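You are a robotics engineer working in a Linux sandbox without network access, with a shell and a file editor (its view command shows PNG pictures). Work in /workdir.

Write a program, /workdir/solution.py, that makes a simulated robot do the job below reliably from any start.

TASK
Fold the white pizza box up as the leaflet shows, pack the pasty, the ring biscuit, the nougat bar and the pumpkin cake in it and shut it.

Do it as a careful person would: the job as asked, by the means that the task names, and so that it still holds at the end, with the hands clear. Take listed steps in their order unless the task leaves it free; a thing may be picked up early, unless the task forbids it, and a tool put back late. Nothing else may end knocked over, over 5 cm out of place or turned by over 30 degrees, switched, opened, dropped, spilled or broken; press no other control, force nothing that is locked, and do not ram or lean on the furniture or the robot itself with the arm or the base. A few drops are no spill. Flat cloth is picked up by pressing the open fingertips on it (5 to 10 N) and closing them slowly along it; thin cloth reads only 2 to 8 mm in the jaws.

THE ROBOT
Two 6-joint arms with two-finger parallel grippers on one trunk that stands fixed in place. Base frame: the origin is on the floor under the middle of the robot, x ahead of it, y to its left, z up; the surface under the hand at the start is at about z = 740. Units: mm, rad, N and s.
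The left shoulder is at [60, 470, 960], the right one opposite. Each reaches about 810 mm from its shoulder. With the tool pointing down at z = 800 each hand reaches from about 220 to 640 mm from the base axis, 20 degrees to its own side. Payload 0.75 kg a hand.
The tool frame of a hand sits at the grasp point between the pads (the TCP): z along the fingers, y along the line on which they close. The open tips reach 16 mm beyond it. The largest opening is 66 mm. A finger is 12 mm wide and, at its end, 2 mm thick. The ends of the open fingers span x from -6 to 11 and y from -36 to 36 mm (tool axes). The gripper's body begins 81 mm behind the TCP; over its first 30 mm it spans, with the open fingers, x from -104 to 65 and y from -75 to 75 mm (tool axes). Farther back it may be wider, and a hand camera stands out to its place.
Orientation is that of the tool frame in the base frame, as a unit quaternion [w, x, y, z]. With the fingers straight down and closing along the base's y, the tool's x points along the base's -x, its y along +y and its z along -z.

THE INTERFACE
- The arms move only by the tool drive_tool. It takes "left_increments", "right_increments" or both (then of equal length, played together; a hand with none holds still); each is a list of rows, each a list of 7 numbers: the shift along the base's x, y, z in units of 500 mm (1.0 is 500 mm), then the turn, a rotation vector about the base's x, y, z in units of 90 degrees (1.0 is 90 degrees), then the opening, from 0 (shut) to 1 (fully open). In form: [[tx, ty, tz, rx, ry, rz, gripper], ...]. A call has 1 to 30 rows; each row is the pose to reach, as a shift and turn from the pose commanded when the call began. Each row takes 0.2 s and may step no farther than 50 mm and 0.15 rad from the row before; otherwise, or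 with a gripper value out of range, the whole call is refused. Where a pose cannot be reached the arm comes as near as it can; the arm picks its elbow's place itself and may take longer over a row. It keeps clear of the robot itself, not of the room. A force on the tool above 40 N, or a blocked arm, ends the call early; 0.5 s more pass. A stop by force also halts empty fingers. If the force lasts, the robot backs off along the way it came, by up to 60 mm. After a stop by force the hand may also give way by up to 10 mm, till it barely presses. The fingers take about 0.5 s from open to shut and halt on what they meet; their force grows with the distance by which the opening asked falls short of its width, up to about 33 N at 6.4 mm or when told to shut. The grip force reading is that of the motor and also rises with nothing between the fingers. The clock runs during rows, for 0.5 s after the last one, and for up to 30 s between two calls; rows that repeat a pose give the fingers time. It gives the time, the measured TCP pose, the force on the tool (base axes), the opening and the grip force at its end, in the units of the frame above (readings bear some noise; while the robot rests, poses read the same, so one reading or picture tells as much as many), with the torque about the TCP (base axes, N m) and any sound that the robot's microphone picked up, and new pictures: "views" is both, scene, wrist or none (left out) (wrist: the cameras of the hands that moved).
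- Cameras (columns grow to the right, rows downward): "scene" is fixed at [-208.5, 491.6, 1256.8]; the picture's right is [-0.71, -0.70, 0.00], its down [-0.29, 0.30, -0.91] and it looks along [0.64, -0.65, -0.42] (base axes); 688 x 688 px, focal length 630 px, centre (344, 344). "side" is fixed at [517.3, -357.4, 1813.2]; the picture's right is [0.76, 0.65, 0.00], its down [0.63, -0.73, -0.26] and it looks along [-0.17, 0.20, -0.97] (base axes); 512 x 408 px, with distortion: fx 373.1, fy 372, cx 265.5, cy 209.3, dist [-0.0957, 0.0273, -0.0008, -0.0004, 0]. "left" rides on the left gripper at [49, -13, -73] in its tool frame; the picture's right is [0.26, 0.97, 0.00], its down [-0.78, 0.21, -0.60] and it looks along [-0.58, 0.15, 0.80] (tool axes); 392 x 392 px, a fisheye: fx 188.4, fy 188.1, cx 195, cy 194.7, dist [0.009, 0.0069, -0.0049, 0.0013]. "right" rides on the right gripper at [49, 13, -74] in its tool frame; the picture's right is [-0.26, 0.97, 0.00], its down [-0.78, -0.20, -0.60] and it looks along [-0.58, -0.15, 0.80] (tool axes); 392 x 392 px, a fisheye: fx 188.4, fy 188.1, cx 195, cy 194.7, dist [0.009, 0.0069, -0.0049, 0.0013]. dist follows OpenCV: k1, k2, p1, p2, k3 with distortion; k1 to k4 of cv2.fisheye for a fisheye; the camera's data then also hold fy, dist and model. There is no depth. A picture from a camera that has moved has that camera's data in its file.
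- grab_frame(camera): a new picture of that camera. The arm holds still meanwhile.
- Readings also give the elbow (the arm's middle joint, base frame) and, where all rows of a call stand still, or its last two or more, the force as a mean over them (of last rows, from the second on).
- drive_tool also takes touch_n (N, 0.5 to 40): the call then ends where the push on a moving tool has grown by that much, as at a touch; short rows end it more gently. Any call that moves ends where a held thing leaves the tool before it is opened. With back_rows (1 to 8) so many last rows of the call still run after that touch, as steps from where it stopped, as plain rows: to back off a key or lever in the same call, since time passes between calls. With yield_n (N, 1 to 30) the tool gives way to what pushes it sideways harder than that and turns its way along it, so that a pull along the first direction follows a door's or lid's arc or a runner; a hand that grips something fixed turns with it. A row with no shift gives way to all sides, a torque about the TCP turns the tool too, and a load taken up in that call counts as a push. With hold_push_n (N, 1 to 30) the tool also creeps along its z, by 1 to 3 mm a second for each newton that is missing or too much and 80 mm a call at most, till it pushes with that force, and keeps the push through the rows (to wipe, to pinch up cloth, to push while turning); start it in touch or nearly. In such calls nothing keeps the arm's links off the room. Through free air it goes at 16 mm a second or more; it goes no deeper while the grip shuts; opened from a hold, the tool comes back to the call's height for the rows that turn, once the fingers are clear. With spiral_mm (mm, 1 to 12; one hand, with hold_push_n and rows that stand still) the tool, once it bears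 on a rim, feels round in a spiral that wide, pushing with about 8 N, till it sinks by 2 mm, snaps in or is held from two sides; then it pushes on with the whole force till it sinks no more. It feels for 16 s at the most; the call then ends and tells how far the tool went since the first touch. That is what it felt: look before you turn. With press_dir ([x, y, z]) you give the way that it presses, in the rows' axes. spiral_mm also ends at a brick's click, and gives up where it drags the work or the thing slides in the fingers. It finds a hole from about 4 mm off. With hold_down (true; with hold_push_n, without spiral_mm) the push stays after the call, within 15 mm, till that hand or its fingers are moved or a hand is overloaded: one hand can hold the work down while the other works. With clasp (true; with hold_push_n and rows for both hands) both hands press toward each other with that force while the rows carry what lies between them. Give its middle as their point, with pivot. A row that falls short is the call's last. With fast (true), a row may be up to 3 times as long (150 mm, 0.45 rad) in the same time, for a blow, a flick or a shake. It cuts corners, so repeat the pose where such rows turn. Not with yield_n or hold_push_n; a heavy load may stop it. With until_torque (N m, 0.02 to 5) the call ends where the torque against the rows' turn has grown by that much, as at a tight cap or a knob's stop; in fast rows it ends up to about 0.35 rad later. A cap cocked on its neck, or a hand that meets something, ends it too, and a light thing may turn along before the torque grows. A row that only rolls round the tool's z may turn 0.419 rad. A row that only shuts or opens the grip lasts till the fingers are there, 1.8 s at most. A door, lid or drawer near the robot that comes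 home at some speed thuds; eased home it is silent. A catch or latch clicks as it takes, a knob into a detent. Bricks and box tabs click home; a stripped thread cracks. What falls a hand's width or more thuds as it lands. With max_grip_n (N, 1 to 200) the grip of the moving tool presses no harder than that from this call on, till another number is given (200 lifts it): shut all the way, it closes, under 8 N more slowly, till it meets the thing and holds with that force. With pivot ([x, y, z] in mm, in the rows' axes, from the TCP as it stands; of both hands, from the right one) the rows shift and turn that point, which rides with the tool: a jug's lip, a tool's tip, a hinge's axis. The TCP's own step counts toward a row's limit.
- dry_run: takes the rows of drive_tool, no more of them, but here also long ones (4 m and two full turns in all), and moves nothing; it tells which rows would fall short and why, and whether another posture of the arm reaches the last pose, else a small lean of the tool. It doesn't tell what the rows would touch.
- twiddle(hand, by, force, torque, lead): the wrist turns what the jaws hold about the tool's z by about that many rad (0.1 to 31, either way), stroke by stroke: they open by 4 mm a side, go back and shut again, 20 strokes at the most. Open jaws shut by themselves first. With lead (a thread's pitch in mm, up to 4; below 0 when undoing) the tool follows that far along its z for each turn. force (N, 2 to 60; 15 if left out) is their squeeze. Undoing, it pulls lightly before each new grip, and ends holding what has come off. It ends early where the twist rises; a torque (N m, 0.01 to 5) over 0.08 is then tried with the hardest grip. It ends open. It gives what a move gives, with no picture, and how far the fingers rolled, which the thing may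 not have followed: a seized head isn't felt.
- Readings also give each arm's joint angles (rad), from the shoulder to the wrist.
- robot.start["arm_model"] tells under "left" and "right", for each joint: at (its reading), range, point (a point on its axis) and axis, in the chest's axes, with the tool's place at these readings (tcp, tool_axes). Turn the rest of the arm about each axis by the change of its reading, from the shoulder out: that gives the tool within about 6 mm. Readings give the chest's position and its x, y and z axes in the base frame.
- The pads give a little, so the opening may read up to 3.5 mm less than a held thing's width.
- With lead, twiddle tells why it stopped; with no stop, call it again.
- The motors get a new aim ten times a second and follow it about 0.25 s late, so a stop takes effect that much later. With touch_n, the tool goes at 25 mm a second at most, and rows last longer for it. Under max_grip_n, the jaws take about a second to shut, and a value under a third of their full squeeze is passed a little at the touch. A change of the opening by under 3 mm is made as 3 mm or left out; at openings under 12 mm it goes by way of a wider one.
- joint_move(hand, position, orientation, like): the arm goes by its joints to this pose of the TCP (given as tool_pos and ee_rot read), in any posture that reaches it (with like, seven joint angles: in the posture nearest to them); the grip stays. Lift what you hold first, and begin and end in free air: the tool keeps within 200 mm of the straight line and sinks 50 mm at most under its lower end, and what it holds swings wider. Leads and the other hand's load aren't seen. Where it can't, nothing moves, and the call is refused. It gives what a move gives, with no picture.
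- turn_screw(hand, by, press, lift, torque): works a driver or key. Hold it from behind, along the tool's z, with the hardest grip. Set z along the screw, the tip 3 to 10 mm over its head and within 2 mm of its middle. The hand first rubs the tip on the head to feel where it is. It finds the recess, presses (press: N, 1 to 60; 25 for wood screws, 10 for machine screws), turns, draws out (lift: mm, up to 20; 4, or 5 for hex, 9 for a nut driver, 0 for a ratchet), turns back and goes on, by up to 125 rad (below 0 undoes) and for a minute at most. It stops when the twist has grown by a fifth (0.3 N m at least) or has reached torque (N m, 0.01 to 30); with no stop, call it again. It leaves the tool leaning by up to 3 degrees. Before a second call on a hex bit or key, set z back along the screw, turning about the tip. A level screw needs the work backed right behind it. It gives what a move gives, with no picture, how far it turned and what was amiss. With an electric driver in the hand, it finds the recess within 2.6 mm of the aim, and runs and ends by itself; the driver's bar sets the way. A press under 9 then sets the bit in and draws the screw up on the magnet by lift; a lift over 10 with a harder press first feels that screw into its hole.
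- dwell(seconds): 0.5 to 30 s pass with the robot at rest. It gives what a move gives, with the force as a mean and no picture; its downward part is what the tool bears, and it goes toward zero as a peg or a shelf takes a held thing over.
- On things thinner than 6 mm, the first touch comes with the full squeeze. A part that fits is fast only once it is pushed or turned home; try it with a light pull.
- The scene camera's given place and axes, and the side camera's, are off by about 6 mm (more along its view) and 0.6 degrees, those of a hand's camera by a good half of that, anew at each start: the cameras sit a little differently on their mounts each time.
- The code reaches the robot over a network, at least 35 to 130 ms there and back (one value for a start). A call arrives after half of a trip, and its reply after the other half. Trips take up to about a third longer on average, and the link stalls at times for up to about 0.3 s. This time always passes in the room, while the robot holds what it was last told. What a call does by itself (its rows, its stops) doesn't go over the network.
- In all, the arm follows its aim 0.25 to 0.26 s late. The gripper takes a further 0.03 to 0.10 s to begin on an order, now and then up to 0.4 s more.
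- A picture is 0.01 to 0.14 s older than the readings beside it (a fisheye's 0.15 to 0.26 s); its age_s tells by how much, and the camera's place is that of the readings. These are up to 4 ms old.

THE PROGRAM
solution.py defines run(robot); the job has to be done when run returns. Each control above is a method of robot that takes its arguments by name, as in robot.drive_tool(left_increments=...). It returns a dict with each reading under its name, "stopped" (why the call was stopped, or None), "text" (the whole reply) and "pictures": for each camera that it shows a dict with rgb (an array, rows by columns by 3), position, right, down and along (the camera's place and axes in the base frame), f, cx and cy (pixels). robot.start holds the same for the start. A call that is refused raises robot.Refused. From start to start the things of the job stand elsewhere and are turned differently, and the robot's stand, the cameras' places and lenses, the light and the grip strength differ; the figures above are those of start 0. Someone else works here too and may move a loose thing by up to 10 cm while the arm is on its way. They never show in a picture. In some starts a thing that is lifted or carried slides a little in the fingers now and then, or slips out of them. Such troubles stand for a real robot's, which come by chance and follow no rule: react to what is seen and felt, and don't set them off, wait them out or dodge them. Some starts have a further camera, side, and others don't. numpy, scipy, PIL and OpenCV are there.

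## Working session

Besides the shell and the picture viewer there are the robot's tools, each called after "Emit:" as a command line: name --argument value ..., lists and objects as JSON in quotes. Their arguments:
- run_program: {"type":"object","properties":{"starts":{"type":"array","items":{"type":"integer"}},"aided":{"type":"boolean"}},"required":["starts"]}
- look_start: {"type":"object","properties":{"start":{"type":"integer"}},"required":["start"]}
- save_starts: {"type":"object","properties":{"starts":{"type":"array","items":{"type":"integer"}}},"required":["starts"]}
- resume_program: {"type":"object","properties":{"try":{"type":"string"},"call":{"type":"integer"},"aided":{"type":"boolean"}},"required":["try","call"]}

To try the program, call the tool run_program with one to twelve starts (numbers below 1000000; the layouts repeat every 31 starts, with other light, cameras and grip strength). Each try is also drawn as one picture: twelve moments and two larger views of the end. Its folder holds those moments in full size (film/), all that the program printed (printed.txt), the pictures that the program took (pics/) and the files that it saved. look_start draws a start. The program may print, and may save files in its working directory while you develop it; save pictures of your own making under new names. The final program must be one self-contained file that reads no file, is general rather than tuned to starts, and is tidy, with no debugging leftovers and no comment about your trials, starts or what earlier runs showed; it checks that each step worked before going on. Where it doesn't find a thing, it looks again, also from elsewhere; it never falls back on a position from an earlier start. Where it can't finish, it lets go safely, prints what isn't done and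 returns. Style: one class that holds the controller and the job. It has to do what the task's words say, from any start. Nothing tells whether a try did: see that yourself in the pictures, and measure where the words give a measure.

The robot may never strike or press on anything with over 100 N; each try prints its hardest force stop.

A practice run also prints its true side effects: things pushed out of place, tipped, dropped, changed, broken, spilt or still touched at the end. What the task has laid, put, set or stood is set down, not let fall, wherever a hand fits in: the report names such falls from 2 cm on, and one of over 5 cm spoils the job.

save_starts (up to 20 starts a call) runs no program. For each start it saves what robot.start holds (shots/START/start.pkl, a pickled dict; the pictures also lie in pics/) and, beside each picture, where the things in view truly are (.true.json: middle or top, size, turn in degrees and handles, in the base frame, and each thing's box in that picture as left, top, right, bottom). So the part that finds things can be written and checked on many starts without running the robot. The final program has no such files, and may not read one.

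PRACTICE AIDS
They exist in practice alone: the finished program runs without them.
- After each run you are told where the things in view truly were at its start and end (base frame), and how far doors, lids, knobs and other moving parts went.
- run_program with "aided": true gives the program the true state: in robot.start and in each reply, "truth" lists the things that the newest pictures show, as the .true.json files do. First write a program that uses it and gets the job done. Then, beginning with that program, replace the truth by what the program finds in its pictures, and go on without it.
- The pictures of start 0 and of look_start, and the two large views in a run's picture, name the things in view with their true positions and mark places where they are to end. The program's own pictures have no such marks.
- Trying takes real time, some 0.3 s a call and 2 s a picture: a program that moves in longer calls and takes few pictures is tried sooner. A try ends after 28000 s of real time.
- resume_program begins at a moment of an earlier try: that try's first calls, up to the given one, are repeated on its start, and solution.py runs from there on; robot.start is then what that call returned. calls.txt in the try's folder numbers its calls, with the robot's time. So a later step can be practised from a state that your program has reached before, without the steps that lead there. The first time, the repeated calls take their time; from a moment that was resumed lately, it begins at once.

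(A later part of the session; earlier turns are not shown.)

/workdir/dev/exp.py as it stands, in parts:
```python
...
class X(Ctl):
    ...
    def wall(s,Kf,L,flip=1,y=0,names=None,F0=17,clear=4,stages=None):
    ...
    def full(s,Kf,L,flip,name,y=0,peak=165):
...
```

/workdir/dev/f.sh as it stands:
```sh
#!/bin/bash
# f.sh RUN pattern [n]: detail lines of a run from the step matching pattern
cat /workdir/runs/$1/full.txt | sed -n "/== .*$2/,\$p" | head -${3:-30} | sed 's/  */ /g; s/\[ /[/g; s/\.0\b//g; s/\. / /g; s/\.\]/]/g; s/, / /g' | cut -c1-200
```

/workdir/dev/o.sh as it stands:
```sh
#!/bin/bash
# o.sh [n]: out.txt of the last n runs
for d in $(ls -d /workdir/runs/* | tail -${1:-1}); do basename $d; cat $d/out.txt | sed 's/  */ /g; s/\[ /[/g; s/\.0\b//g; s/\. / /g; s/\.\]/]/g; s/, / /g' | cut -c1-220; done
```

Emit:
run_program --starts '[1,11,13,30]' --aided true

```text
start 1: the program ran to its end; ended at 1182 s after 519 calls; force stops 1, the hardest at 40 N; side effects: none; picture: runs/091_start1/film.png
truly, at the start (base frame, mm): white pizza box middle [369.0, -197.0, 741.0], turned 172.0 degrees; pasty middle [497.0, 80.0, 754.0], turned -160.0 degrees; white pizza box inside top [369.0, -199.0, 742.0], turned 172.0 degrees; ring biscuit middle [487.0, 157.0, 753.0], turned -164.0 degrees; nougat bar middle [452.0, 218.0, 753.0], turned -167.0 degrees; pumpkin cake middle [446.0, 276.0, 754.0], turned -162.0 degrees; white pizza box front wall middle [385.0, -77.0, 741.0], turned to -0.0 degrees (shut 90.0, open 0.0); white pizza box wall top middle [389.0, -49.0, 741.0], turned to -0.0 degrees (shut 90.0, open 0.0); white pizza box right front ear middle [270.0, -61.0, 741.0], turned to -0.0 degrees (shut 90.0, open 0.0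); white pizza box inner wall middle [393.0, -22.0, 741.0], turned to 0.0 degrees (shut 90.0, open 0.0); baking sheet middle [470.0, 175.0, 744.0], turned -164.0 degrees; white pizza box right side middle [253.0, -181.0, 741.0], turned to 0.0 degrees (shut 90.0, open 0.0); white pizza box left front ear middle [501.0, -92.0, 741.0], turned to -0.0 degrees (shut 90.0, open 0.0); white pizza box left side middle [484.0, -213.0, 741.0], turned to 0.0 degrees (shut 90.0, open 0.0); white pizza box back wall middle [352.0, -317.0, 741.0], turned to -0.0 degrees (shut 90.0, open 0.0); white pizza box right back ear middle [237.0, -301.0, 741.0], turned to 0.0 degrees (shut 90.0, open 0.0)
truly, at the end (base frame, mm): white pizza box middle [362.0, -294.0, 741.0], turned 173.0 degrees; pasty middle [497.0, 80.0, 754.0], turned -160.0 degrees; white pizza box inside top [361.0, -295.0, 743.0], turned 173.0 degrees; ring biscuit middle [487.0, 157.0, 753.0], turned -164.0 degrees; nougat bar middle [452.0, 218.0, 753.0], turned -167.0 degrees; pumpkin cake middle [446.0, 276.0, 754.0], turned -162.0 degrees; white pizza box front wall middle [377.0, -174.0, 741.0], turned to -0.3 degrees (shut 90.0, open 0.0); white pizza box wall top middle [380.0, -146.0, 742.0], turned to 20.5 degrees (shut 90.0, open 0.0); white pizza box left front ear middle [441.0, -206.0, 772.0], turned to 82.5 degrees (shut 90.0, open 0.0); white pizza box inner wall middle [383.0, -120.0, 752.0], turned to -0.2 degrees (shut 90.0, open 0.0); white pizza box right front ear middle [299.0, -183.0, 776.0], turned to 71.0 degrees (shut 90.0, open 0.0); white pizza box left side middle [458.0, -306.0, 766.0], turned to 77.8 degrees (shut 90.0, open 0.0); white pizza box right side middle [261.0, -281.0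, 765.0], turned to 66.4 degrees (shut 90.0, open 0.0); white pizza box left back ear middle [419.0, -396.0, 772.0], turned to 85.9 degrees (shut 90.0, open 0.0); white pizza box right back ear middle [274.0, -381.0, 775.0], turned to 79.9 degrees (shut 90.0, open 0.0); box leaflet middle [626.0, -268.0, 873.0], turned -93.0 degrees
truly, parts that move: white pizza box front wall turns from 90 (shut) to 0 (open) degrees: -0 at the start, -2.4 to 10 on the way, -0.3 at the end; white pizza box wall top turns from 90 (shut) to 0 (open) degrees: -0 at the start, -0.1 to 144.9 on the way, 20.5 at the end; white pizza box right front ear turns from 90 (shut) to 0 (open) degrees: -0 at the start, -1.2 to 151.3 on the way, 71 at the end; white pizza box inner wall turns from 90 (shut) to 0 (open) degrees: 0 at the start, -1.4 to 13.9 on the way, -0.2 at the end; white pizza box right side turns from 90 (shut) to 0 (open) degrees: 0 at the start, 0 to 135.2 on the way, 66.4 at the end; white pizza box left front ear turns from 90 (shut) to 0 (open) degrees: -0 at the start, -0 to 144.5 on the way, 82.5 at the end; white pizza box left side turns from 90 (shut) to 0 (open) degrees: 0 at the start, 0 to 133.9 on the way, 77.8 at the end; white pizza box back wall turns from 90 (shut) to 0 (open) degrees: -0 at the start, -0.2 to 1.6 on the way, -0.1 at the end

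start 11: the program ran to its end; ended at 166 s after 72 calls; force stops 0; side effects: none; picture: runs/091_start11/film.png
truly, at the start (base frame, mm): white pizza box middle [346.0, -313.0, 741.0], turned -161.0 degrees; pasty middle [348.0, 168.0, 754.0], turned 47.0 degrees; white pizza box inside top [347.0, -314.0, 742.0], turned -161.0 degrees; ring biscuit middle [392.0, 104.0, 753.0], turned 43.0 degrees; nougat bar middle [451.0, 67.0, 753.0], turned 40.0 degrees; pumpkin cake middle [484.0, 17.0, 754.0], turned 45.0 degrees; white pizza box left front ear middle [416.0, -159.0, 741.0], turned to -0.0 degrees (shut 90.0, open 0.0); white pizza box front wall middle [307.0, -199.0, 741.0], turned to -0.0 degrees (shut 90.0, open 0.0); white pizza box wall top middle [297.0, -172.0, 741.0], turned to -0.0 degrees (shut 90.0, open 0.0); white pizza box inner wall middle [288.0, -146.0, 741.0], turned to 0.0 degrees (shut 90.0, open 0.0); white pizza box left side middle [456.0, -275.0, 741.0], turned to 0.0 degrees (shut 90.0, open 0.0); white pizza box right front ear middle [196.0, -236.0, 741.0], turned to -0.0 degrees (shut 90.0, open 0.0); white pizza box right side middle [236.0, -351.0, 741.0], turned to 0.0 degrees (shut 90.0, open 0.0); baking sheet middle [416.0, 96.0, 744.0], turned 43.0 degrees; white pizza box left back ear middle [496.0, -388.0, 741.0], turned to 0.0 degrees (shut 90.0, open 0.0); white pizza box back wall middle [386.0, -427.0, 741.0], turned to -0.0 degrees (shut 90.0, open 0.0)
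truly, at the end (base frame, mm): white pizza box middle [342.0, -315.0, 741.0], turned -161.0 degrees; pasty middle [348.0, 168.0, 754.0], turned 47.0 degrees; white pizza box inside top [343.0, -317.0, 743.0], turned -161.0 degrees; ring biscuit middle [392.0, 104.0, 753.0], turned 43.0 degrees; nougat bar middle [451.0, 67.0, 753.0], turned 40.0 degrees; pumpkin cake middle [484.0, 17.0, 754.0], turned 45.0 degrees; white pizza box left side middle [452.0, -276.0, 744.0], turned to 6.5 degrees (shut 90.0, open 0.0); white pizza box left front ear middle [411.0, -162.0, 744.0], turned to 0.0 degrees (shut 90.0, open 0.0); white pizza box left back ear middle [492.0, -390.0, 744.0], turned to 0.0 degrees (shut 90.0, open 0.0); white pizza box front wall middle [302.0, -201.0, 741.0], turned to 0.0 degrees (shut 90.0, open 0.0); white pizza box back wall middle [382.0, -429.0, 741.0], turned to -0.0 degrees (shut 90.0, open 0.0); white pizza box wall top middle [292.0, -175.0, 741.0], turned to -0.0 degrees (shut 90.0, open 0.0); white pizza box inner wall middle [283.0, -149.0, 741.0], turned to -0.0 degrees (shut 90.0, open 0.0); box leaflet middle [648.0, -393.0, 873.0], turned -83.0 degrees; white pizza box right side middle [232.0, -354.0, 741.0], turned to 0.0 degrees (shut 90.0, open 0.0); white pizza box right front ear middle [192.0, -239.0, 741.0], turned to 0.0 degrees (shut 90.0, open 0.0)
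truly, parts that move: white pizza box left front ear turns from 90 (shut) to 0 (open) degrees: -0 at the start, -0 to -0 on the way, 0 at the end; white pizza box front wall turns from 90 (shut) to 0 (open) degrees: -0 at the start, -0 to -0 on the way, 0 at the end; white pizza box wall top turns from 90 (shut) to 0 (open) degrees: -0 at the start, -0 to -0 on the way, -0 at the end; white pizza box inner wall turns from 90 (shut) to 0 (open) degrees: 0 at the start, 0 to 0 on the way, -0 at the end; white pizza box left side turns from 90 (shut) to 0 (open) degrees: 0 at the start, 0 to 17.4 on the way, 6.5 at the end; white pizza box right front ear turns from 90 (shut) to 0 (open) degrees: -0 at the start, -0 to -0 on the way, 0 at the end; white pizza box right side turns from 90 (shut) to 0 (open) degrees: 0 at the start, 0 to 0 on the way, 0 at the end; white pizza box left back ear turns from 90 (shut) to 0 (open) degrees: 0 at the start, 0 to 0 on the way, 0 at the end

start 13: the program ran to its end; ended at 1130 s after 493 calls; force stops 0; side effects: none; picture: runs/091_start13/film.png
truly, at the start (base frame, mm): white pizza box middle [500.0, -231.0, 741.0], turned -163.0 degrees; pasty middle [502.0, 205.0, 754.0], turned 94.0 degrees; white pizza box inside top [501.0, -232.0, 742.0], turned -163.0 degrees; ring biscuit middle [578.0, 193.0, 753.0], turned 90.0 degrees; nougat bar middle [646.0, 211.0, 753.0], turned 87.0 degrees; pumpkin cake middle [704.0, 201.0, 754.0], turned 92.0 degrees; white pizza box right front ear middle [354.0, -147.0, 741.0], turned to -0.0 degrees (shut 90.0, open 0.0); white pizza box inner wall middle [449.0, -61.0, 741.0], turned to 0.0 degrees (shut 90.0, open 0.0); white pizza box wall top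 middle [457.0, -88.0, 741.0], turned to -0.0 degrees (shut 90.0, open 0.0); white pizza box front wall middle [465.0, -115.0, 741.0], turned to -0.0 degrees (shut 90.0, open 0.0); white pizza box right side middle [388.0, -264.0, 741.0], turned to 0.0 degrees (shut 90.0, open 0.0); white pizza box left front ear middle [577.0, -81.0, 741.0], turned to -0.0 degrees (shut 90.0, open 0.0); white pizza box left side middle [612.0, -197.0, 741.0], turned to 0.0 degrees (shut 90.0, open 0.0); white pizza box right back ear middle [423.0, -379.0, 741.0], turned to 0.0 degrees (shut 90.0, open 0.0); white pizza box back wall middle [535.0, -347.0, 741.0], turned to -0.0 degrees (shut 90.0, open 0.0)
truly, at the end (base frame, mm): white pizza box middle [413.0, -202.0, 741.0], turned 179.0 degrees; pasty middle [502.0, 205.0, 754.0], turned 94.0 degrees; white pizza box inside top [413.0, -204.0, 743.0], turned 179.0 degrees; ring biscuit middle [578.0, 193.0, 753.0], turned 90.0 degrees; nougat bar middle [646.0, 211.0, 753.0], turned 87.0 degrees; pumpkin cake middle [704.0, 201.0, 754.0], turned 92.0 degrees; white pizza box lid middle [410.0, -440.0, 741.0], turned to 0.0 degrees (shut 90.0, open 0.0); white pizza box left lid wing middle [517.0, -445.0, 743.0], turned to 4.5 degrees (shut 90.0, open 0.0); white pizza box lid flap middle [409.0, -552.0, 741.0], turned to 0.1 degrees (shut 90.0, open 0.0); white pizza box left back ear middle [476.0, -291.0, 767.0], turned to 100.5 degrees (shut 90.0, open 0.0); white pizza box back wall middle [411.0, -323.0, 741.0], turned to -0.0 degrees (shut 90.0, open 0.0); white pizza box right lid wing middle [303.0, -442.0, 741.0], turned to 0.2 degrees (shut 90.0, open 0.0); white pizza box right back ear middle [348.0, -295.0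, 767.0], turned to 88.9 degrees (shut 90.0, open 0.0); white pizza box left side middle [505.0, -203.0, 767.0], turned to 88.9 degrees (shut 90.0, open 0.0); white pizza box right side middle [321.0, -201.0, 767.0], turned to 89.0 degrees (shut 90.0, open 0.0); white pizza box wall top middle [414.0, -109.0, 792.0], turned to 83.4 degrees (shut 90.0, open 0.0)
truly, parts that move: white pizza box right front ear turns from 90 (shut) to 0 (open) degrees: -0 at the start, -0.2 to 152.5 on the way, 89.6 at the end; white pizza box inner wall turns from 90 (shut) to 0 (open) degrees: 0 at the start, -1.1 to 107.7 on the way, 95.7 at the end; white pizza box wall top turns from 90 (shut) to 0 (open) degrees: -0 at the start, -0 to 146 on the way, 83.4 at the end; white pizza box front wall turns from 90 (shut) to 0 (open) degrees: -0 at the start, -0.1 to 92.2 on the way, 89.5 at the end; white pizza box right side turns from 90 (shut) to 0 (open) degrees: 0 at the start, 0 to 134.6 on the way, 89 at the end; white pizza box left front ear turns from 90 (shut) to 0 (open) degrees: -0 at the start, -1.1 to 144.2 on the way, 89.6 at the end; white pizza box left side turns from 90 (shut) to 0 (open) degrees: 0 at the start, 0 to 136 on the way, 88.9 at the end; white pizza box right back ear turns from 90 (shut) to 0 (open) degrees: 0 at the start, 0 to 151.1 on the way, 88.9 at the end

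start 30: the program ran to its end; ended at 1035 s after 454 calls; force stops 3, the hardest at 44 N; side effects: bake box front is still touched; bake box roll is still touched; bake box inner is still touched; picture: runs/091_start30/film.png
truly, at the start (base frame, mm): white pizza box middle [329.0, -325.0, 741.0], turned 156.0 degrees; pasty middle [337.0, 61.0, 754.0], turned 99.0 degrees; white pizza box inside top [329.0, -326.0, 742.0], turned 156.0 degrees; ring biscuit middle [415.0, 55.0, 753.0], turned 95.0 degrees; nougat bar middle [481.0, 79.0, 753.0], turned 92.0 degrees; pumpkin cake middle [540.0, 74.0, 754.0], turned 97.0 degrees; box leaflet middle [654.0, -363.0, 873.0], turned -102.0 degrees; baking sheet middle [436.0, 69.0, 744.0], turned 95.0 degrees; white pizza box left side middle [436.0, -372.0, 741.0], turned to 0.0 degrees (shut 90.0, open 0.0); white pizza box left front ear middle [485.0, -260.0, 741.0], turned to -0.0 degrees (shut 90.0, open 0.0); white pizza box left back ear middle [387.0, -482.0, 741.0], turned to 0.0 degrees (shut 90.0, open 0.0); white pizza box front wall middle [378.0, -214.0, 741.0], turned to -0.0 degrees (shut 90.0, open 0.0); white pizza box back wall middle [280.0, -435.0, 741.0], turned to -0.0 degrees (shut 90.0, open 0.0); white pizza box inner wall middle [401.0, -163.0, 741.0], turned to -0.0 degrees (shut 90.0, open 0.0); white pizza box wall top middle [390.0, -188.0, 741.0], turned to -0.0 degrees (shut 90.0, open 0.0); white pizza box right front ear middle [272.0, -166.0, 741.0], turned to -0.0 degrees (shut 90.0, open 0.0)
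truly, at the end (base frame, mm): white pizza box middle [381.0, -199.0, 796.0], turned -179.0 degrees; pasty middle [337.0, 61.0, 754.0], turned 99.0 degrees; white pizza box inside top [381.0, -201.0, 797.0], turned -179.0 degrees; ring biscuit middle [415.0, 55.0, 753.0], turned 95.0 degrees; nougat bar middle [481.0, 79.0, 753.0], turned 92.0 degrees; pumpkin cake middle [540.0, 74.0, 754.0], turned 97.0 degrees; white pizza box left front ear middle [447.0, -110.0, 843.0], turned to 82.5 degrees (shut 90.0, open 0.0); white pizza box front wall middle [379.0, -92.0, 836.0], turned to 47.1 degrees (shut 90.0, open 0.0); white pizza box wall top middle [379.0, -80.0, 860.0], turned to 62.5 degrees (shut 90.0, open 0.0); white pizza box inner wall middle [380.0, -106.0, 869.0], turned to 42.0 degrees (shut 90.0, open 0.0); white pizza box left side middle [476.0, -203.0, 820.0], turned to 80.0 degrees (shut 90.0, open 0.0); white pizza box right front ear middle [311.0, -111.0, 845.0], turned to 80.8 degrees (shut 90.0, open 0.0); white pizza box right side middle [284.0, -205.0, 821.0], turned to 77.5 degrees (shut 90.0, open 0.0); baking sheet middle [436.0, 69.0, 744.0], turned 95.0 degrees; white pizza box left back ear middle [451.0, -298.0, 806.0], turned to 83.4 degrees (shut 90.0, open 0.0); white pizza box back wall middle [382.0, -318.0, 774.0], turned to 1.8 degrees (shut 90.0, open 0.0)
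truly, parts that move: white pizza box left side turns from 90 (shut) to 0 (open) degrees: 0 at the start, 0 to 135.3 on the way, 80 at the end; white pizza box left front ear turns from 90 (shut) to 0 (open) degrees: -0 at the start, -0 to 145.4 on the way, 82.5 at the end; white pizza box left back ear turns from 90 (shut) to 0 (open) degrees: 0 at the start, 0 to 144.4 on the way, 83.4 at the end; white pizza box front wall turns from 90 (shut) to 0 (open) degrees: -0 at the start, -0.1 to 92.5 on the way, 47.1 at the end; white pizza box back wall turns from 90 (shut) to 0 (open) degrees: -0 at the start, -3 to 1.8 on the way, 1.8 at the end; white pizza box inner wall turns from 90 (shut) to 0 (open) degrees: -0 at the start, -1.2 to 47.3 on the way, 42 at the end; white pizza box wall top turns from 90 (shut) to 0 (open) degrees: -0 at the start, -0 to 147.2 on the way, 62.5 at the end; white pizza box right front ear turns from 90 (shut) to 0 (open) degrees: -0 at the start, -0 to 149.9 on the way, 80.8 at the end
```

```bash
cd /workdir; dev/o.sh 4
```

```text
091_start1
# cal 55 t132
# FolLefSidUp 112 t266 Ls79 Rs0 Lf0 Rf0 Lb0 Rb0
move [363 -200 -8] [380 -196 0] left side
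STOP 151 stopped in row 2 (right hand): the force on the tool passed its limit at 40 N (the readings are from after the stop); the commanded pose is now the measured one
# FolRigSidUp 196 t457 Ls78 Rs79 Lf-0 Rf-1 Lb0 Rb-1
# FolLefFroEarIn 213 t500 Ls70 Rs79 Lf84 Rf-1 Lb0 Rb-1
# FolLefBacEarIn 232 t547 Ls68 Rs79 Lf84 Rf-1 Lb87 Rb-1
# FolRigBacEarIn 250 t592 Ls68 Rs72 Lf83 Rf-1 Lb87 Rb81
# FolRigFroEarIn 266 t633 Ls68 Rs68 Lf83 Rf88 Lb86 Rb81
# CreTopOfFroWal 331 t785 F0 A85 B2
# StaLefSidUpr 344 t814 Ls79 Rs68 Lf84 Rf88 Lb86 Rb80
# StaRigSidUpr 355 t841 Ls79 Rs79 Lf84 Rf88 Lb86 Rb80
move [364 -315 -16] [380 -208 -5] left side
TROUBLE 519 the front wall does not come up ['fold']
091_start11
# cal 55 t132
TEXT 68 right hand out of reach approached as far as the arm can: row 11 (row 11: the arm can't take that pose from this posture; short by 3 mm and 0.07 rad)
TEXT 69 right hand out of reach approached as far as the arm can: row 1 (row 1: the arm can't take that pose from this posture; short by 2 mm and 0.052 rad)
TEXT 71 right hand out of reach approached as far as the arm can: row 2 (row 2: the arm can't take that pose from this posture; short by 8 mm and 0.087 rad)
TROUBLE 72 the right hand was held up on its way ['fold' 'make_room' 'locate' 'travel']
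091_start13
# cal 54 t128
move [500 -231 17] [430 -208 16.7] None
# FolLefSidUp 114 t275 Ls80 Rs0 Lf-1 Rf0 Lb-1 Rb0
STOP 156 stopped in row 18 (right hand): the held thing left the tool; the commanded pose is now the measured one
# FolRigSidUp 187 t438 Ls80 Rs79 Lf-1 Rf-0 Lb-1 Rb0
# FolLefFroEarIn 203 t477 Ls72 Rs79 Lf83 Rf-0 Lb-1 Rb0
# FolLefBacEarIn 221 t522 Ls70 Rs79 Lf83 Rf-0 Lb86 Rb0
# FolRigBacEarIn 240 t568 Ls70 Rs71 Lf83 Rf-0 Lb86 Rb80
# FolRigFroEarIn 258 t612 Ls70 Rs68 Lf83 Rf89 Lb86 Rb80
STOP 270 stopped in row 18 (right hand): the held thing left the tool; the commanded pose is now the measured one
# CreTopOfFroWal 325 t767 F0 A86 B2
# StaLefSidUpr 336 t793 Ls81 Rs68 Lf83 Rf89 Lb86 Rb80
# StaRigSidUpr 349 t822 Ls81 Rs80 Lf83 Rf89 Lb86 Rb80
# FolFroWalUp 389 t916 Ls80 Rs80 Lf83 Rf89 F48 A70 B0
move [418 -240 20] [410 -196 0] right side
STOP 422 stopped in row 2 (left hand): the held thing left the tool; the commanded pose is now the measured one
TEXT 443 heard: click click
# RolInnWalOve 448 t1026 Ls89 Rs89 Lf90 Rf90 F90 A83 B96
# PreLefBacEarIn 462 t1059 Ls89 Rs89 Lf90 Rf90 Lb101 Rb79
# PreRigBacEarIn 477 t1098 Ls89 Rs89 Lf90 Rf90 Lb100 Rb89
TEXT 489 right hand out of reach approached as far as the arm can: row 10 (row 10: the arm can't take that pose from this posture; short by 2 mm and 0.07 rad)
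TROUBLE 493 the right hand was held up on its way ['fold' 'make_room' 'locate' 'travel']
091_start30
# cal 55 t130
move [329 -325 -24] [390 -256 -23.8] None
move [369 -263 -24] [400 -256 -23.6] None
# FolLefSidUp 127 t305 Ls80 Rs0 Lf-0 Rf0 Lb-0 Rb0
STOP 152 stopped in row 2 (right hand): the force on the tool passed its limit at 44 N (the readings are from after the stop); the commanded pose is now the measured one
STOP 167 stopped in row 1 (right hand): the held thing left the tool; the commanded pose is now the measured one
STOP 168 stopped in row 12 (right hand): the force on the tool passed its limit at 40 N (the readings are from after the stop); the commanded pose is now the measured one
# FolRigSidUp 197 t464 Ls79 Rs75 Lf-0 Rf0 Lb-0 Rb0
# FolLefFroEarIn 217 t512 Ls71 Rs75 Lf84 Rf0 Lb-0 Rb0
# FolLefBacEarIn 236 t555 Ls71 Rs75 Lf84 Rf0 Lb84 Rb0
# FolRigBacEarIn 252 t593 Ls71 Rs69 Lf84 Rf0 Lb84 Rb79
# FolRigFroEarIn 268 t634 Ls71 Rs64 Lf84 Rf87 Lb84 Rb79
# CreTopOfFroWal 337 t792 F0 A86 B2
# StaLefSidUpr 350 t821 Ls80 Rs64 Lf84 Rf87 Lb84 Rb79
# StaRigSidUpr 362 t851 Ls80 Rs75 Lf84 Rf87 Lb84 Rb79
STOP 374 stopped in row 2 (right hand): the force on the tool passed its limit at 40 N (the readings are from after the stop); the commanded pose is now the measured one
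move [374 -272 -25] [380 -196 0] left side
# FolFroWalUp 405 t943 Ls79 Rs75 Lf84 Rf87 F42 A72 B0
TROUBLE 454 the tabs of the inner wall did not click ['roll_over' 'click']
```

```bash
cd /workdir
dev/f.sh 091_start1 "left side up" 52
```

```text
== folding the left side up
down 11.2 rest 0 [-12.2 -0.7 2.7] [53.6 -0.6 0.3] g 65.9 0.1 F [9 5 13] Ls0 Rs-0 Lf0 Rf-0? Lb0 Rb0? box [368.8 -197.2] -8
close 62 [-11.9 -0.7 2.8] [49.8 -0.6 0.8] g 61.8 7.9 F [7 2 16] Ls0 Rs-0 Lf0 Rf-0? Lb0 Rb0? box [369.2 -197.5] -8
roll 12 61.5 [-12.4 -0.8 3.1] [47.3 -0.8 15.8] g 61.1 8.4 F [9 4 16] Ls18 Rs-0 Lf0 Rf-0? Lb0 Rb0? box [369 -197.5] -8
roll 48 57.2 [-13 -1.1 3.1] [21.3 -0.7 40.7] g 50.9 0.1 F [-2 2 23] Ls3 Rs-0 Lf0 Rf0 Lb0 Rb0? box [369.2 -197.5] -8
down 11.3 rest 3 [-10.4 0 2.6] [53.6 0.1 0.4] g 64 0 F [7 5 15] Ls3 Rs0 Lf0 Rf0? Lb0 Rb0? box [368.9 -197.8] -8
close 61.6 [-9.3 0.4 2.8] [49.8 0.5 0.8] g 59.2 8.4 F [3 1 15] Ls4 Rs0 Lf0 Rf0? Lb0 Rb0? box [367.8 -198.3] -8
roll 12 59 [-9.3 -0.3 3 ] [47.6 -0.2 15.2] g 58.2 7.6 F [6 4 16] Ls20 Rs-0 Lf0 Rf0? Lb0 Rb0? box [367.6 -198.3] -8
roll 48 55.5 [-10.3 -0.4 3.1] [25.2 0.2 43 ] g 53.4 2.3 F [1 1 24] Ls62 Rs0 Lf0 Rf0 Lb0 Rb0? box [367.6 -198.3] -8
down 16.9 rest 28 [-17.3 -1.9 2.8] [46.6 -1.9 0.7] g 64 0.1 F [9 5 14] Ls28 Rs0 Lf0 Rf0? Lb0 Rb0? box [367.4 -198.5] -8
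close 58.7 [-17.3 -2.1 2.6] [41.6 -2.4 0.8] g 58.9 4.1 F [8 4 15] Ls28 Rs0 Lf0 Rf0? Lb0 Rb0? box [367.4 -198.5] -8
roll 48 46.7 [-16.2 -2.1 3.2] [11.1 -1.9 33.2] g 40.6 0 F [4 4 19] Ls96 Rs0 Lf0 Rf0? Lb0 Rb0 box [367.3 -198.6] -8
down 28.6 rest 49 [-26.8 1.2 2.7] [36.9 1.2 0.8] g 63.7 0.1 F [8 5 12] Ls49 Rs0 Lf0 Rf0? Lb0 Rb0? box [365.6 -199.3] -8
swept 20.1 [-27.2 0.3 3.1] [-12.7 0.5 14.6] g 18.6 0.1 F [1 2 24] Ls134 Rs0 Lf0 Rf0 Lb0 Rb0? box [364 -200.1] -8
# FolLefSidUp 112 t266 Ls79 Rs0 Lf0 Rf0 Lb0 Rb0
== folding the right side up
move [363 -200 -8] [380 -196 0] left side
down 11.2 rest 0 [-11.2 -0 2.7] [54.6 0.6 0.3] g 65.9 1.6 F [7 6 12] Ls78 Rs0 Lf0 Rf0 Lb0 Rb0 box [382 -195.2] 0
close 62 [-11.1 -0.5 2.6] [50.2 0.1 0.4] g 61.4 7.9 F [-4 -1 22] Ls78 Rs0 Lf0 Rf0 Lb0 Rb0 box [380.6 -195.9] 0
roll 12 61.1 [-11.1 -0.5 2.8] [48.1 0 15.5] g 60.5 7.7 F [-2 -1 24] Ls78 Rs18 Lf0 Rf0 Lb0 Rb0 box [380.6 -195.9] 0
roll 48 57 [-11.8 -0.5 3.8] [22.4 -0.7 41.1] g 50.6 0 F [1 1 19] Ls78 Rs3 Lf0 Rf0 Lb0 Rb0 box [380 -196] 0
down 11.3 rest 3 [-11.1 -0.4 2.6] [54.7 0.2 0.2] g 65.9 0.1 F [3 4 13] Ls78 Rs3 Lf0 Rf0 Lb0 Rb0 box [380 -196.2] 0
close 61.6 [-10.9 -0.7 2.5] [50.2 -0.3 0.3] g 61.1 8.2 F [-3 -2 20] Ls78 Rs3 Lf0 Rf0 Lb0 Rb0 box [379.5 -196.5] 0
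roll 12 60.8 [-11 -0.8 2.9] [47.9 -0.5 15.1] g 60.2 7.7 F [-3 -2 20] Ls78 Rs20 Lf0 Rf0 Lb0 Rb0 box [379.5 -196.5] 0
roll 48 56.6 [-9.1 -0.9 4.2] [26.2 -0.9 43.5] g 52.8 3.4 F [-2 -1 22] Ls78 Rs62 Lf0 Rf0 Lb0 Rb0 box [379.5 -196.5] 0
STOP 151 stopped in row 2 (right hand): the force on the tool passed its limit at 40 N (the readings are from after the stop); the commanded pose is now the measured one
down 12.7 rest 14 [-12 -0.2 2.8] [53.9 0.3 0.4] g 65.9 0.2 F [4 5 14] Ls78 Rs14 Lf0 Rf0 Lb0 Rb0 box [377.4 -197 ] 0
close 60.3 [-12.1 -0.3 2.3] [47.4 0.5 0.3] g 59.5 7 F [-4 -4 24] Ls78 Rs14 Lf0 Rf0 Lb0 Rb0 box [376.5 -197.3] 0
roll 48 52.3 [-9.9 -0.6 4 ] [22.4 -0.3 40.8] g 49 4.3 F [-5 -2 24] Ls78 Rs75 Lf0 Rf0 Lb0 Rb0 box [376.5 -197.3] 0
down 20.7 rest 36 [-20.7 -0.6 2.7] [45.1 0.2 0.2] g 65.9 0.3 F [6 6 12] Ls78 Rs36 Lf-0 Rf0 Lb0 Rb0 box [385.2 -199.5] -1
swept 15.6 [-20.1 -1.1 3.6] [-8 -1.1 13.2] g 15.4 0.2 F [-4 -1 24] Ls78 Rs128 Lf-0 Rf0 Lb0 Rb0 box [384.5 -199.9] -1
down 41.2 rest 66 [-41 -1.4 2.7] [23.6 -1.7 0.2] g 64.6 0 F [6 7 9] Ls78 Rs66 Lf-0 Rf0 Lb0 Rb0 box [384.7 -200.2] -1
swept 28.5 [-38.1 -1.2 3.5] [-17.7 -1.4 19.9] g 26.2 0.1 F [-5 -1 24] Ls78 Rs135 Lf-0 Rf-1 Lb0 Rb-1 box [383.9 -200.8] 0
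# FolRigSidUp 196 t457 Ls78 Rs79 Lf-0 Rf-1 Lb0 Rb-1
== folding the left front ear in
ear down [36.2 -36.5 2.7] [41.4 -101.2 6.6] g 65 0.1 F [10 8 15] Ls78 Rs79 Lf-0 Rf-1 Lb0 Rb-1? box [383.7 -201.8] -1
ear peak [-22.9 -53.8 6.3] [37.6 -33.3 2.5] g 64 0 F [0 2 19] Ls74 Rs79 Lf144 Rf-1 Lb0 Rb-1? box [384 -201.2] -1
# FolLefFroEarIn 213 t500 Ls70 Rs79 Lf84 Rf-1 Lb0 Rb-1
== folding the left back ear in
ear down [-233.8 -104.5 6.9] [-228.3 -40.3 3 ] g 64.6 0 F [10 1 13] Ls71 Rs79 Lf84? Rf-1? Lb2 Rb-1 box [382.1 -201.5] -1
ear peak [-226.4 -40.1 2.7] [-165.7 -58.9 6.3] g 63.7 0.1 F [-1 -1 25] Ls72 Rs79 Lf84 Rf-1? Lb149 Rb-1 box [381 -203] -1
# FolLefBacEarIn 232 t547 Ls68 Rs79 Lf84 Rf-1 Lb87 Rb-1
== folding the right back ear in
ear down [-235 103.1 6.5] [-229.1 37.8 2.7] g 65.6 0.5 F [4 3 16] Ls68 Rs79 Lf84? Rf-1 Lb87 Rb-1 box [381 -203] -1
ear peak [-232.3 35.6 2.6] [-171.8 56.1 6.2] g 64 0.2 F [-2 -5 30] Ls68 Rs76 Lf83 Rf-1? Lb87 Rb140 box [382 -202.5] -2
# FolRigBacEarIn 250 t592 Ls68 Rs72 Lf83 Rf-1 Lb87 Rb81
== folding the right front ear in
ear down [37.3 40.6 2.6] [41.7 106.3 6.5] g 65.9 0.1 F [6 10 14] Ls68 Rs72 Lf83 Rf1 Lb87 Rb81 box [381.9 -202 ] -1
ear peak [-26.2 60.8 6.4] [35.1 41.7 2.7] g 64.3 0.1 F [0 1 15] Ls68 Rs72 Lf83 Rf151 Lb87 Rb81 box [382.1 -200.7] -1
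# FolRigFroEarIn 266 t633 Ls68 Rs68 Lf83 Rf88 Lb86 Rb81
== creasing the top of the front wall
down 6.9 rest 0 [-7.1 -0.3 2.7] [58.5 -0.3 0.3] g 65.6 0.2 F [7 8 15] F-0 A0 B-0 box [380.6 -203.5] -2
```

```bash
cd /workdir; dev/f.sh 091_start1 "creasing" 50 | cut -c1-150; echo; dev/f.sh 091_start13 "front wall up" 12 | cut -c1-170
```

```text
== creasing the top of the front wall
down 6.9 rest 0 [-7.1 -0.3 2.7] [58.5 -0.3 0.3] g 65.6 0.2 F [7 8 15] F-0 A0 B-0 box [380.6 -203.5] -2
close 62 [-6.9 0.1 2.7] [54.5 0.1 0.7] g 61.4 8.1 F [2 4 14] F-0 A1 B0 box [380.3 -203.8] -2
roll 12 61.2 [-7.3 -0.2 2.8] [52.2 -0.4 15.6] g 60.8 8.3 F [4 6 18] F-0 A9 B9 box [380.3 -203.8] -2
roll 48 58.8 [-7.6 -0.4 3 ] [30.6 -0.5 45.3] g 57 2.5 F [-0 -3 26] F-0 A44 B14 box [380 -204.6] -2
down 9.5 rest 18 [-10.4 1 2.7] [54.5 1 0.4] g 65 0.1 F [5 7 14] F-0 A18 B-1 box [380.1 -205.4] -2
close 59.7 [-10.4 1 2.6] [50.7 1.1 0.7] g 61.1 3.3 F [5 10 15] F-0 A18 B-0 box [380 -205.4] -1
roll 48 54.2 [-11.7 0.7 3.7] [22.8 0.7 41.9] g 51.5 1.5 F [2 0 21] F-0 A67 B13 box [380 -205.4] -1
down 14.6 rest 31 [-14.3 0.4 2.8] [50.6 0.4 0.5] g 65 0.1 F [6 8 13] F-0 A31 B1 box [379.7 -209.2] -1
close 58.1 [-14.4 0.6 2.3] [41 0.9 0.5] g 55.4 0.2 F [5 9 15] F-0 A34 B2 box [379.7 -209.2] -1
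roll 48 47.6 [-15.7 0.4 3.2] [12.7 0.6 34.4] g 42.2 0.1 F [3 1 22] F-0 A89 B10 box [379.6 -209.2] -1
down 21.8 rest 43 [-21.7 1.3 2.6] [42.6 1 0.4] g 64.3 0 F [6 6 13] F-0 A43 B1 box [378.5 -210 ] -1
swept 16.1 [-22.5 0.8 3.5] [-10.7 0.6 12.7] g 15 0.1 F [4 2 21] F-0 A131 B8 box [378 -211] -1
down 40.6 rest 67 [-40.7 -0.6 2.7] [24.6 -0.5 0.5] g 65.3 0 F [7 9 13] F0 A67 B1 box [377.4 -213 ] -1
swept 21.8 [-41.4 -0.9 3.2] [-22.2 -1.2 14.8] g 22.4 0.2 F [-1 -2 18] F-0 A145 B8 box [377.2 -213.4] -1
# CreTopOfFroWal 331 t785 F0 A85 B2
== standing the left side upright
swept 45.5 [-30.3 -0.8 3.4] [10.1 -1.2 28.8] g 47.7 5.6 F [8 3 15] Ls92 Rs68 Lf84 Rf88 Lb86 Rb80 box [374.6 -214.7] -1
# StaLefSidUpr 344 t814 Ls79 Rs68 Lf84 Rf88 Lb86 Rb80
== standing the right side upright
swept 45.5 [-30.8 -0.8 3.1] [10.4 -0.8 28.9] g 48.6 8.2 F [-9 -4 27] Ls79 Rs92 Lf84 Rf88 Lb86 Rb80 box [373.6 -215 ] -1
# StaRigSidUpr 355 t841 Ls79 Rs79 Lf84 Rf88 Lb86 Rb80
== folding the front wall up
down 10.3 rest 0 [32.3 -2.7 2.5] [96.9 -3.1 0.2] g 64.6 0 F [7 9 14] Ls79 Rs79 Lf83 Rf88 F-0 A68 B-1 box [370.9 -259.2] -1
close 62 [32.7 -2.9 2.5] [87.1 -3.2 0.3] g 54.4 1.6 F [2 4 16] Ls79 Rs79 Lf83 Rf88 F-0 A68 B-1 box [371 -258.7] 0
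roll 12 57.8 [32.2 -2.9 2.8] [81.8 -3.3 12.9] g 50.6 0.1 F [5 4 18] Ls79 Rs79 Lf83 Rf88 F-0 A68 B-1 box [371 -258.5] 0
down 10.3 rest 0 [-15.3 1.4 6.9] [50.2 2.1 5.1] g 65.6 0 F [4 3 21] Ls79 Rs79 Lf83 Rf88 F-1 A60 B-1 box [371.8 -253.5] -1
close 62 [-6.4 1 5.6] [49.9 1.5 4.8] g 56.3 2.6 F [6 8 19] Ls79 Rs79 Lf83 Rf88 F-0 A63 B-1 box [370 -257] -1
roll 12 57.8 [-3 1.4 2.9] [48.4 2.2 13.5] g 52.5 1.8 F [6 8 16] Ls79 Rs79 Lf83 Rf88 F10 A66 B-1 box [369.4 -264.8] -1
down 10.3 rest -0 [-12.1 0.9 5.6] [53.8 1.1 4.2] g 65.9 0.2 F [5 4 14] Ls79 Rs66 Lf83 Rf70 F-2 A22 B-1 box [369.9 -303.4] -15
close 62 [-2.3 0.6 3.5] [54.3 0.5 2.6] g 56.6 3 F [6 7 17] Ls79 Rs66 Lf83 Rf71 F-1 A1 B-0 box [366.1 -309.1] -15
roll 12 57.8 [0.3 0.3 2.8] [49.4 0.6 13.1] g 50.2 0.1 F [7 9 16] Ls79 Rs66 Lf83 Rf71 F0 A25 B-0 box [363 -314.1] -15
move [364 -315 -16] [380 -208 -5] left side
down 10.3 rest -0 [-9.8 0.9 4 ] [56 0.8 2.7] g 65.9 1.4 F [4 5 14] Ls78 Rs66 Lf83 Rf71 F-1 A1 B-0 box [381.4 -205.6] -5
close 62 [0.3 1 3.4] [56 0.9 2.4] g 55.7 2.2 F [1 4 14] Ls78 Rs66 Lf83 Rf71 F-1 A1 B-0 box [380.6 -210.7] -5
roll 12 57.8 [3.2 0.9 2.6] [52 0.9 13.2] g 49.9 0.1 F [6 9 16] Ls78 Rs66 Lf83 Rf71 F0 A22 B-0 box [379.2 -214 ] -5
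down 10.3 rest -0 [-7.7 -2 4 ] [58.1 -2 2.5] g 65.9 0 F [5 5 15] Ls78 Rs66 Lf83 Rf71 F-1 A1 B-0 box [379 -217.6] -5
close 62 [2.4 -1.8 3.6] [58.1 -1.7 2.7] g 55.7 2.6 F [2 6 14] Ls78 Rs66 Lf83 Rf71 F-1 A1 B-0 box [376.2 -223.1] -6
roll 12 57.8 [4.9 -1.7 2.8] [54 -1.2 13.2] g 50.2 0.1 F [6 8 14] Ls78 Rs66 Lf83 Rf71 F0 A21 B-0 box [374.4 -227.4] -6
down 10.3 rest -0 [-8.6 -1.1 4.5] [57.3 -1 2.6] g 65.9 0.1 F [4 4 13] Ls78 Rs66 Lf83 Rf71 F-2 A1 B-0 box [376 -227.1] -6
close 62 [1.5 -0.5 3.6] [57.2 -0.5 2.5] g 55.7 2.6 F [6 9 14] Ls78 Rs66 Lf83 Rf71 F-1 A1 B-0 box [374.4 -232.2] -6
roll 12 57.8 [4.6 -0.5 2.7] [53.4 -0.3 13.3] g 49.9 0.1 F [5 9 14] Ls78 Rs66 Lf83 Rf71 F0 A21 B0 box [372.9 -236.1] -6
down 10.3 rest -0 [-7.1 -0.4 4.3] [58.8 -1 2.6] g 65.9 0 F [5 3 12] Ls78 Rs66 Lf83 Rf71 F-1 A1 B-0 box [373.8 -237.9] -6
close 62 [3 -0.4 4 ] [58.4 -0.8 2.7] g 55.4 3.3 F [6 8 14] Ls78 Rs66 Lf83 Rf71 F-2 A1 B-0 box [372.4 -243.1] -6
roll 12 57.8 [5.1 -0.5 2.7] [54.9 -0.8 13.1] g 50.9 0.1 F [4 8 16] Ls78 Rs66 Lf83 Rf71 F0 A21 B-0 box [372 -247.1] -6
down 10.3 rest -0 [-7.8 -0.7 4.4] [58.1 -1.6 2.5] g 65.9 0 F [8 7 14] Ls78 Rs66 Lf83 Rf71 F-1 A1 B-0 box [372.8 -247.6] -6
close 62 [2.5 -0.7 3.8] [57.9 -1.5 2.6] g 55.4 3 F [5 8 14] Ls78 Rs66 Lf83 Rf71 F-2 A1 B-0 box [372 -252.1] -5
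roll 12 57.8 [5.5 -0.8 3 ] [54.3 -1.4 13.3] g 49.9 0.1 F [6 8 14] Ls78 Rs66 Lf83 Rf71 F0 A21 B-0 box [370.1 -257.1] -5
down 10.3 rest -0 [-10.1 1 4.6] [55.7 0.8 2.8] g 65.9 0.9 F [5 5 10] Ls78 Rs66 Lf83 Rf71 F-1 A1 B-0 box [371.2 -256.8] -6
close 62 [-1.1 1 3.7] [54.9 0.7 2.5] g 56 2.7 F [4 7 14] Ls78 Rs66 Lf83 Rf71 F-1 A1 B-0 box [369 -261.8] -6

== folding the front wall up
down 10.3 rest 0 [-11.5 2.4 1.7] [53.6 2.3 -0.6] g 65.2 0 F [4 5 14] Ls81 Rs80 Lf83 Rf89 F0 A85 B1 box [417 -232.3] 20
close 62 [-11.4 2.3 1.4] [51.8 2.3 -0.9] g 63.2 8.5 F [2 5 14] Ls81 Rs80 Lf83 Rf89 F0 A92 B1 box [417 -232.3] 20
roll 12 62.9 [-11.4 2.3 1.8] [49.7 2.4 14.7] g 62.4 9.4 F [2 4 20] Ls81 Rs80 Lf83 Rf89 F18 A92 B1 box [417 -232.4] 20
roll 48 58.4 [-5.9 2.3 2.9] [29.1 1.9 41.3] g 52 0 F [2 1 20] Ls80 Rs79 Lf101 Rf102 F48 A108 B0 box [417.6 -234.8] 20
down 13.2 rest 19 [-13.4 -0.3 1.9] [50.5 -0.1 -0.4] g 64 0.2 F [7 7 13] Ls80 Rs79 Lf84 Rf89 F19 A86 B1 box [417.8 -234.8] 20
close 59.6 [-13.2 -0.7 1.6] [46.3 -0.6 -0.6] g 59.6 5.4 F [5 8 17] Ls80 Rs79 Lf83 Rf89 F20 A86 B1 box [417.2 -234.8] 20
roll 48 51 [-6.9 0.1 3.1] [23.9 0.2 37.3] g 46 0 F [3 5 19] Ls80 Rs79 Lf97 Rf99 F78 A80 B1 box [418 -237] 20
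down 20.3 rest 36 [-20.2 -0 1.5] [45.3 0.1 -0.7] g 65.6 0 F [5 6 12] Ls80 Rs79 Lf83 Rf89 F36 A80 B1 box [417.8 -239 ] 20
swept 36.7 [-20.3 -0 2.3] [12.9 0.2 15.1] g 35.6 0 F [5 6 14] Ls80 Rs80 Lf107 Rf107 F89 A70 B0 box [417.8 -239 ] 20
# FolFroWalUp 389 t916 Ls80 Rs80 Lf83 Rf89 F48 A70 B0
== rolling the inner wall over
```

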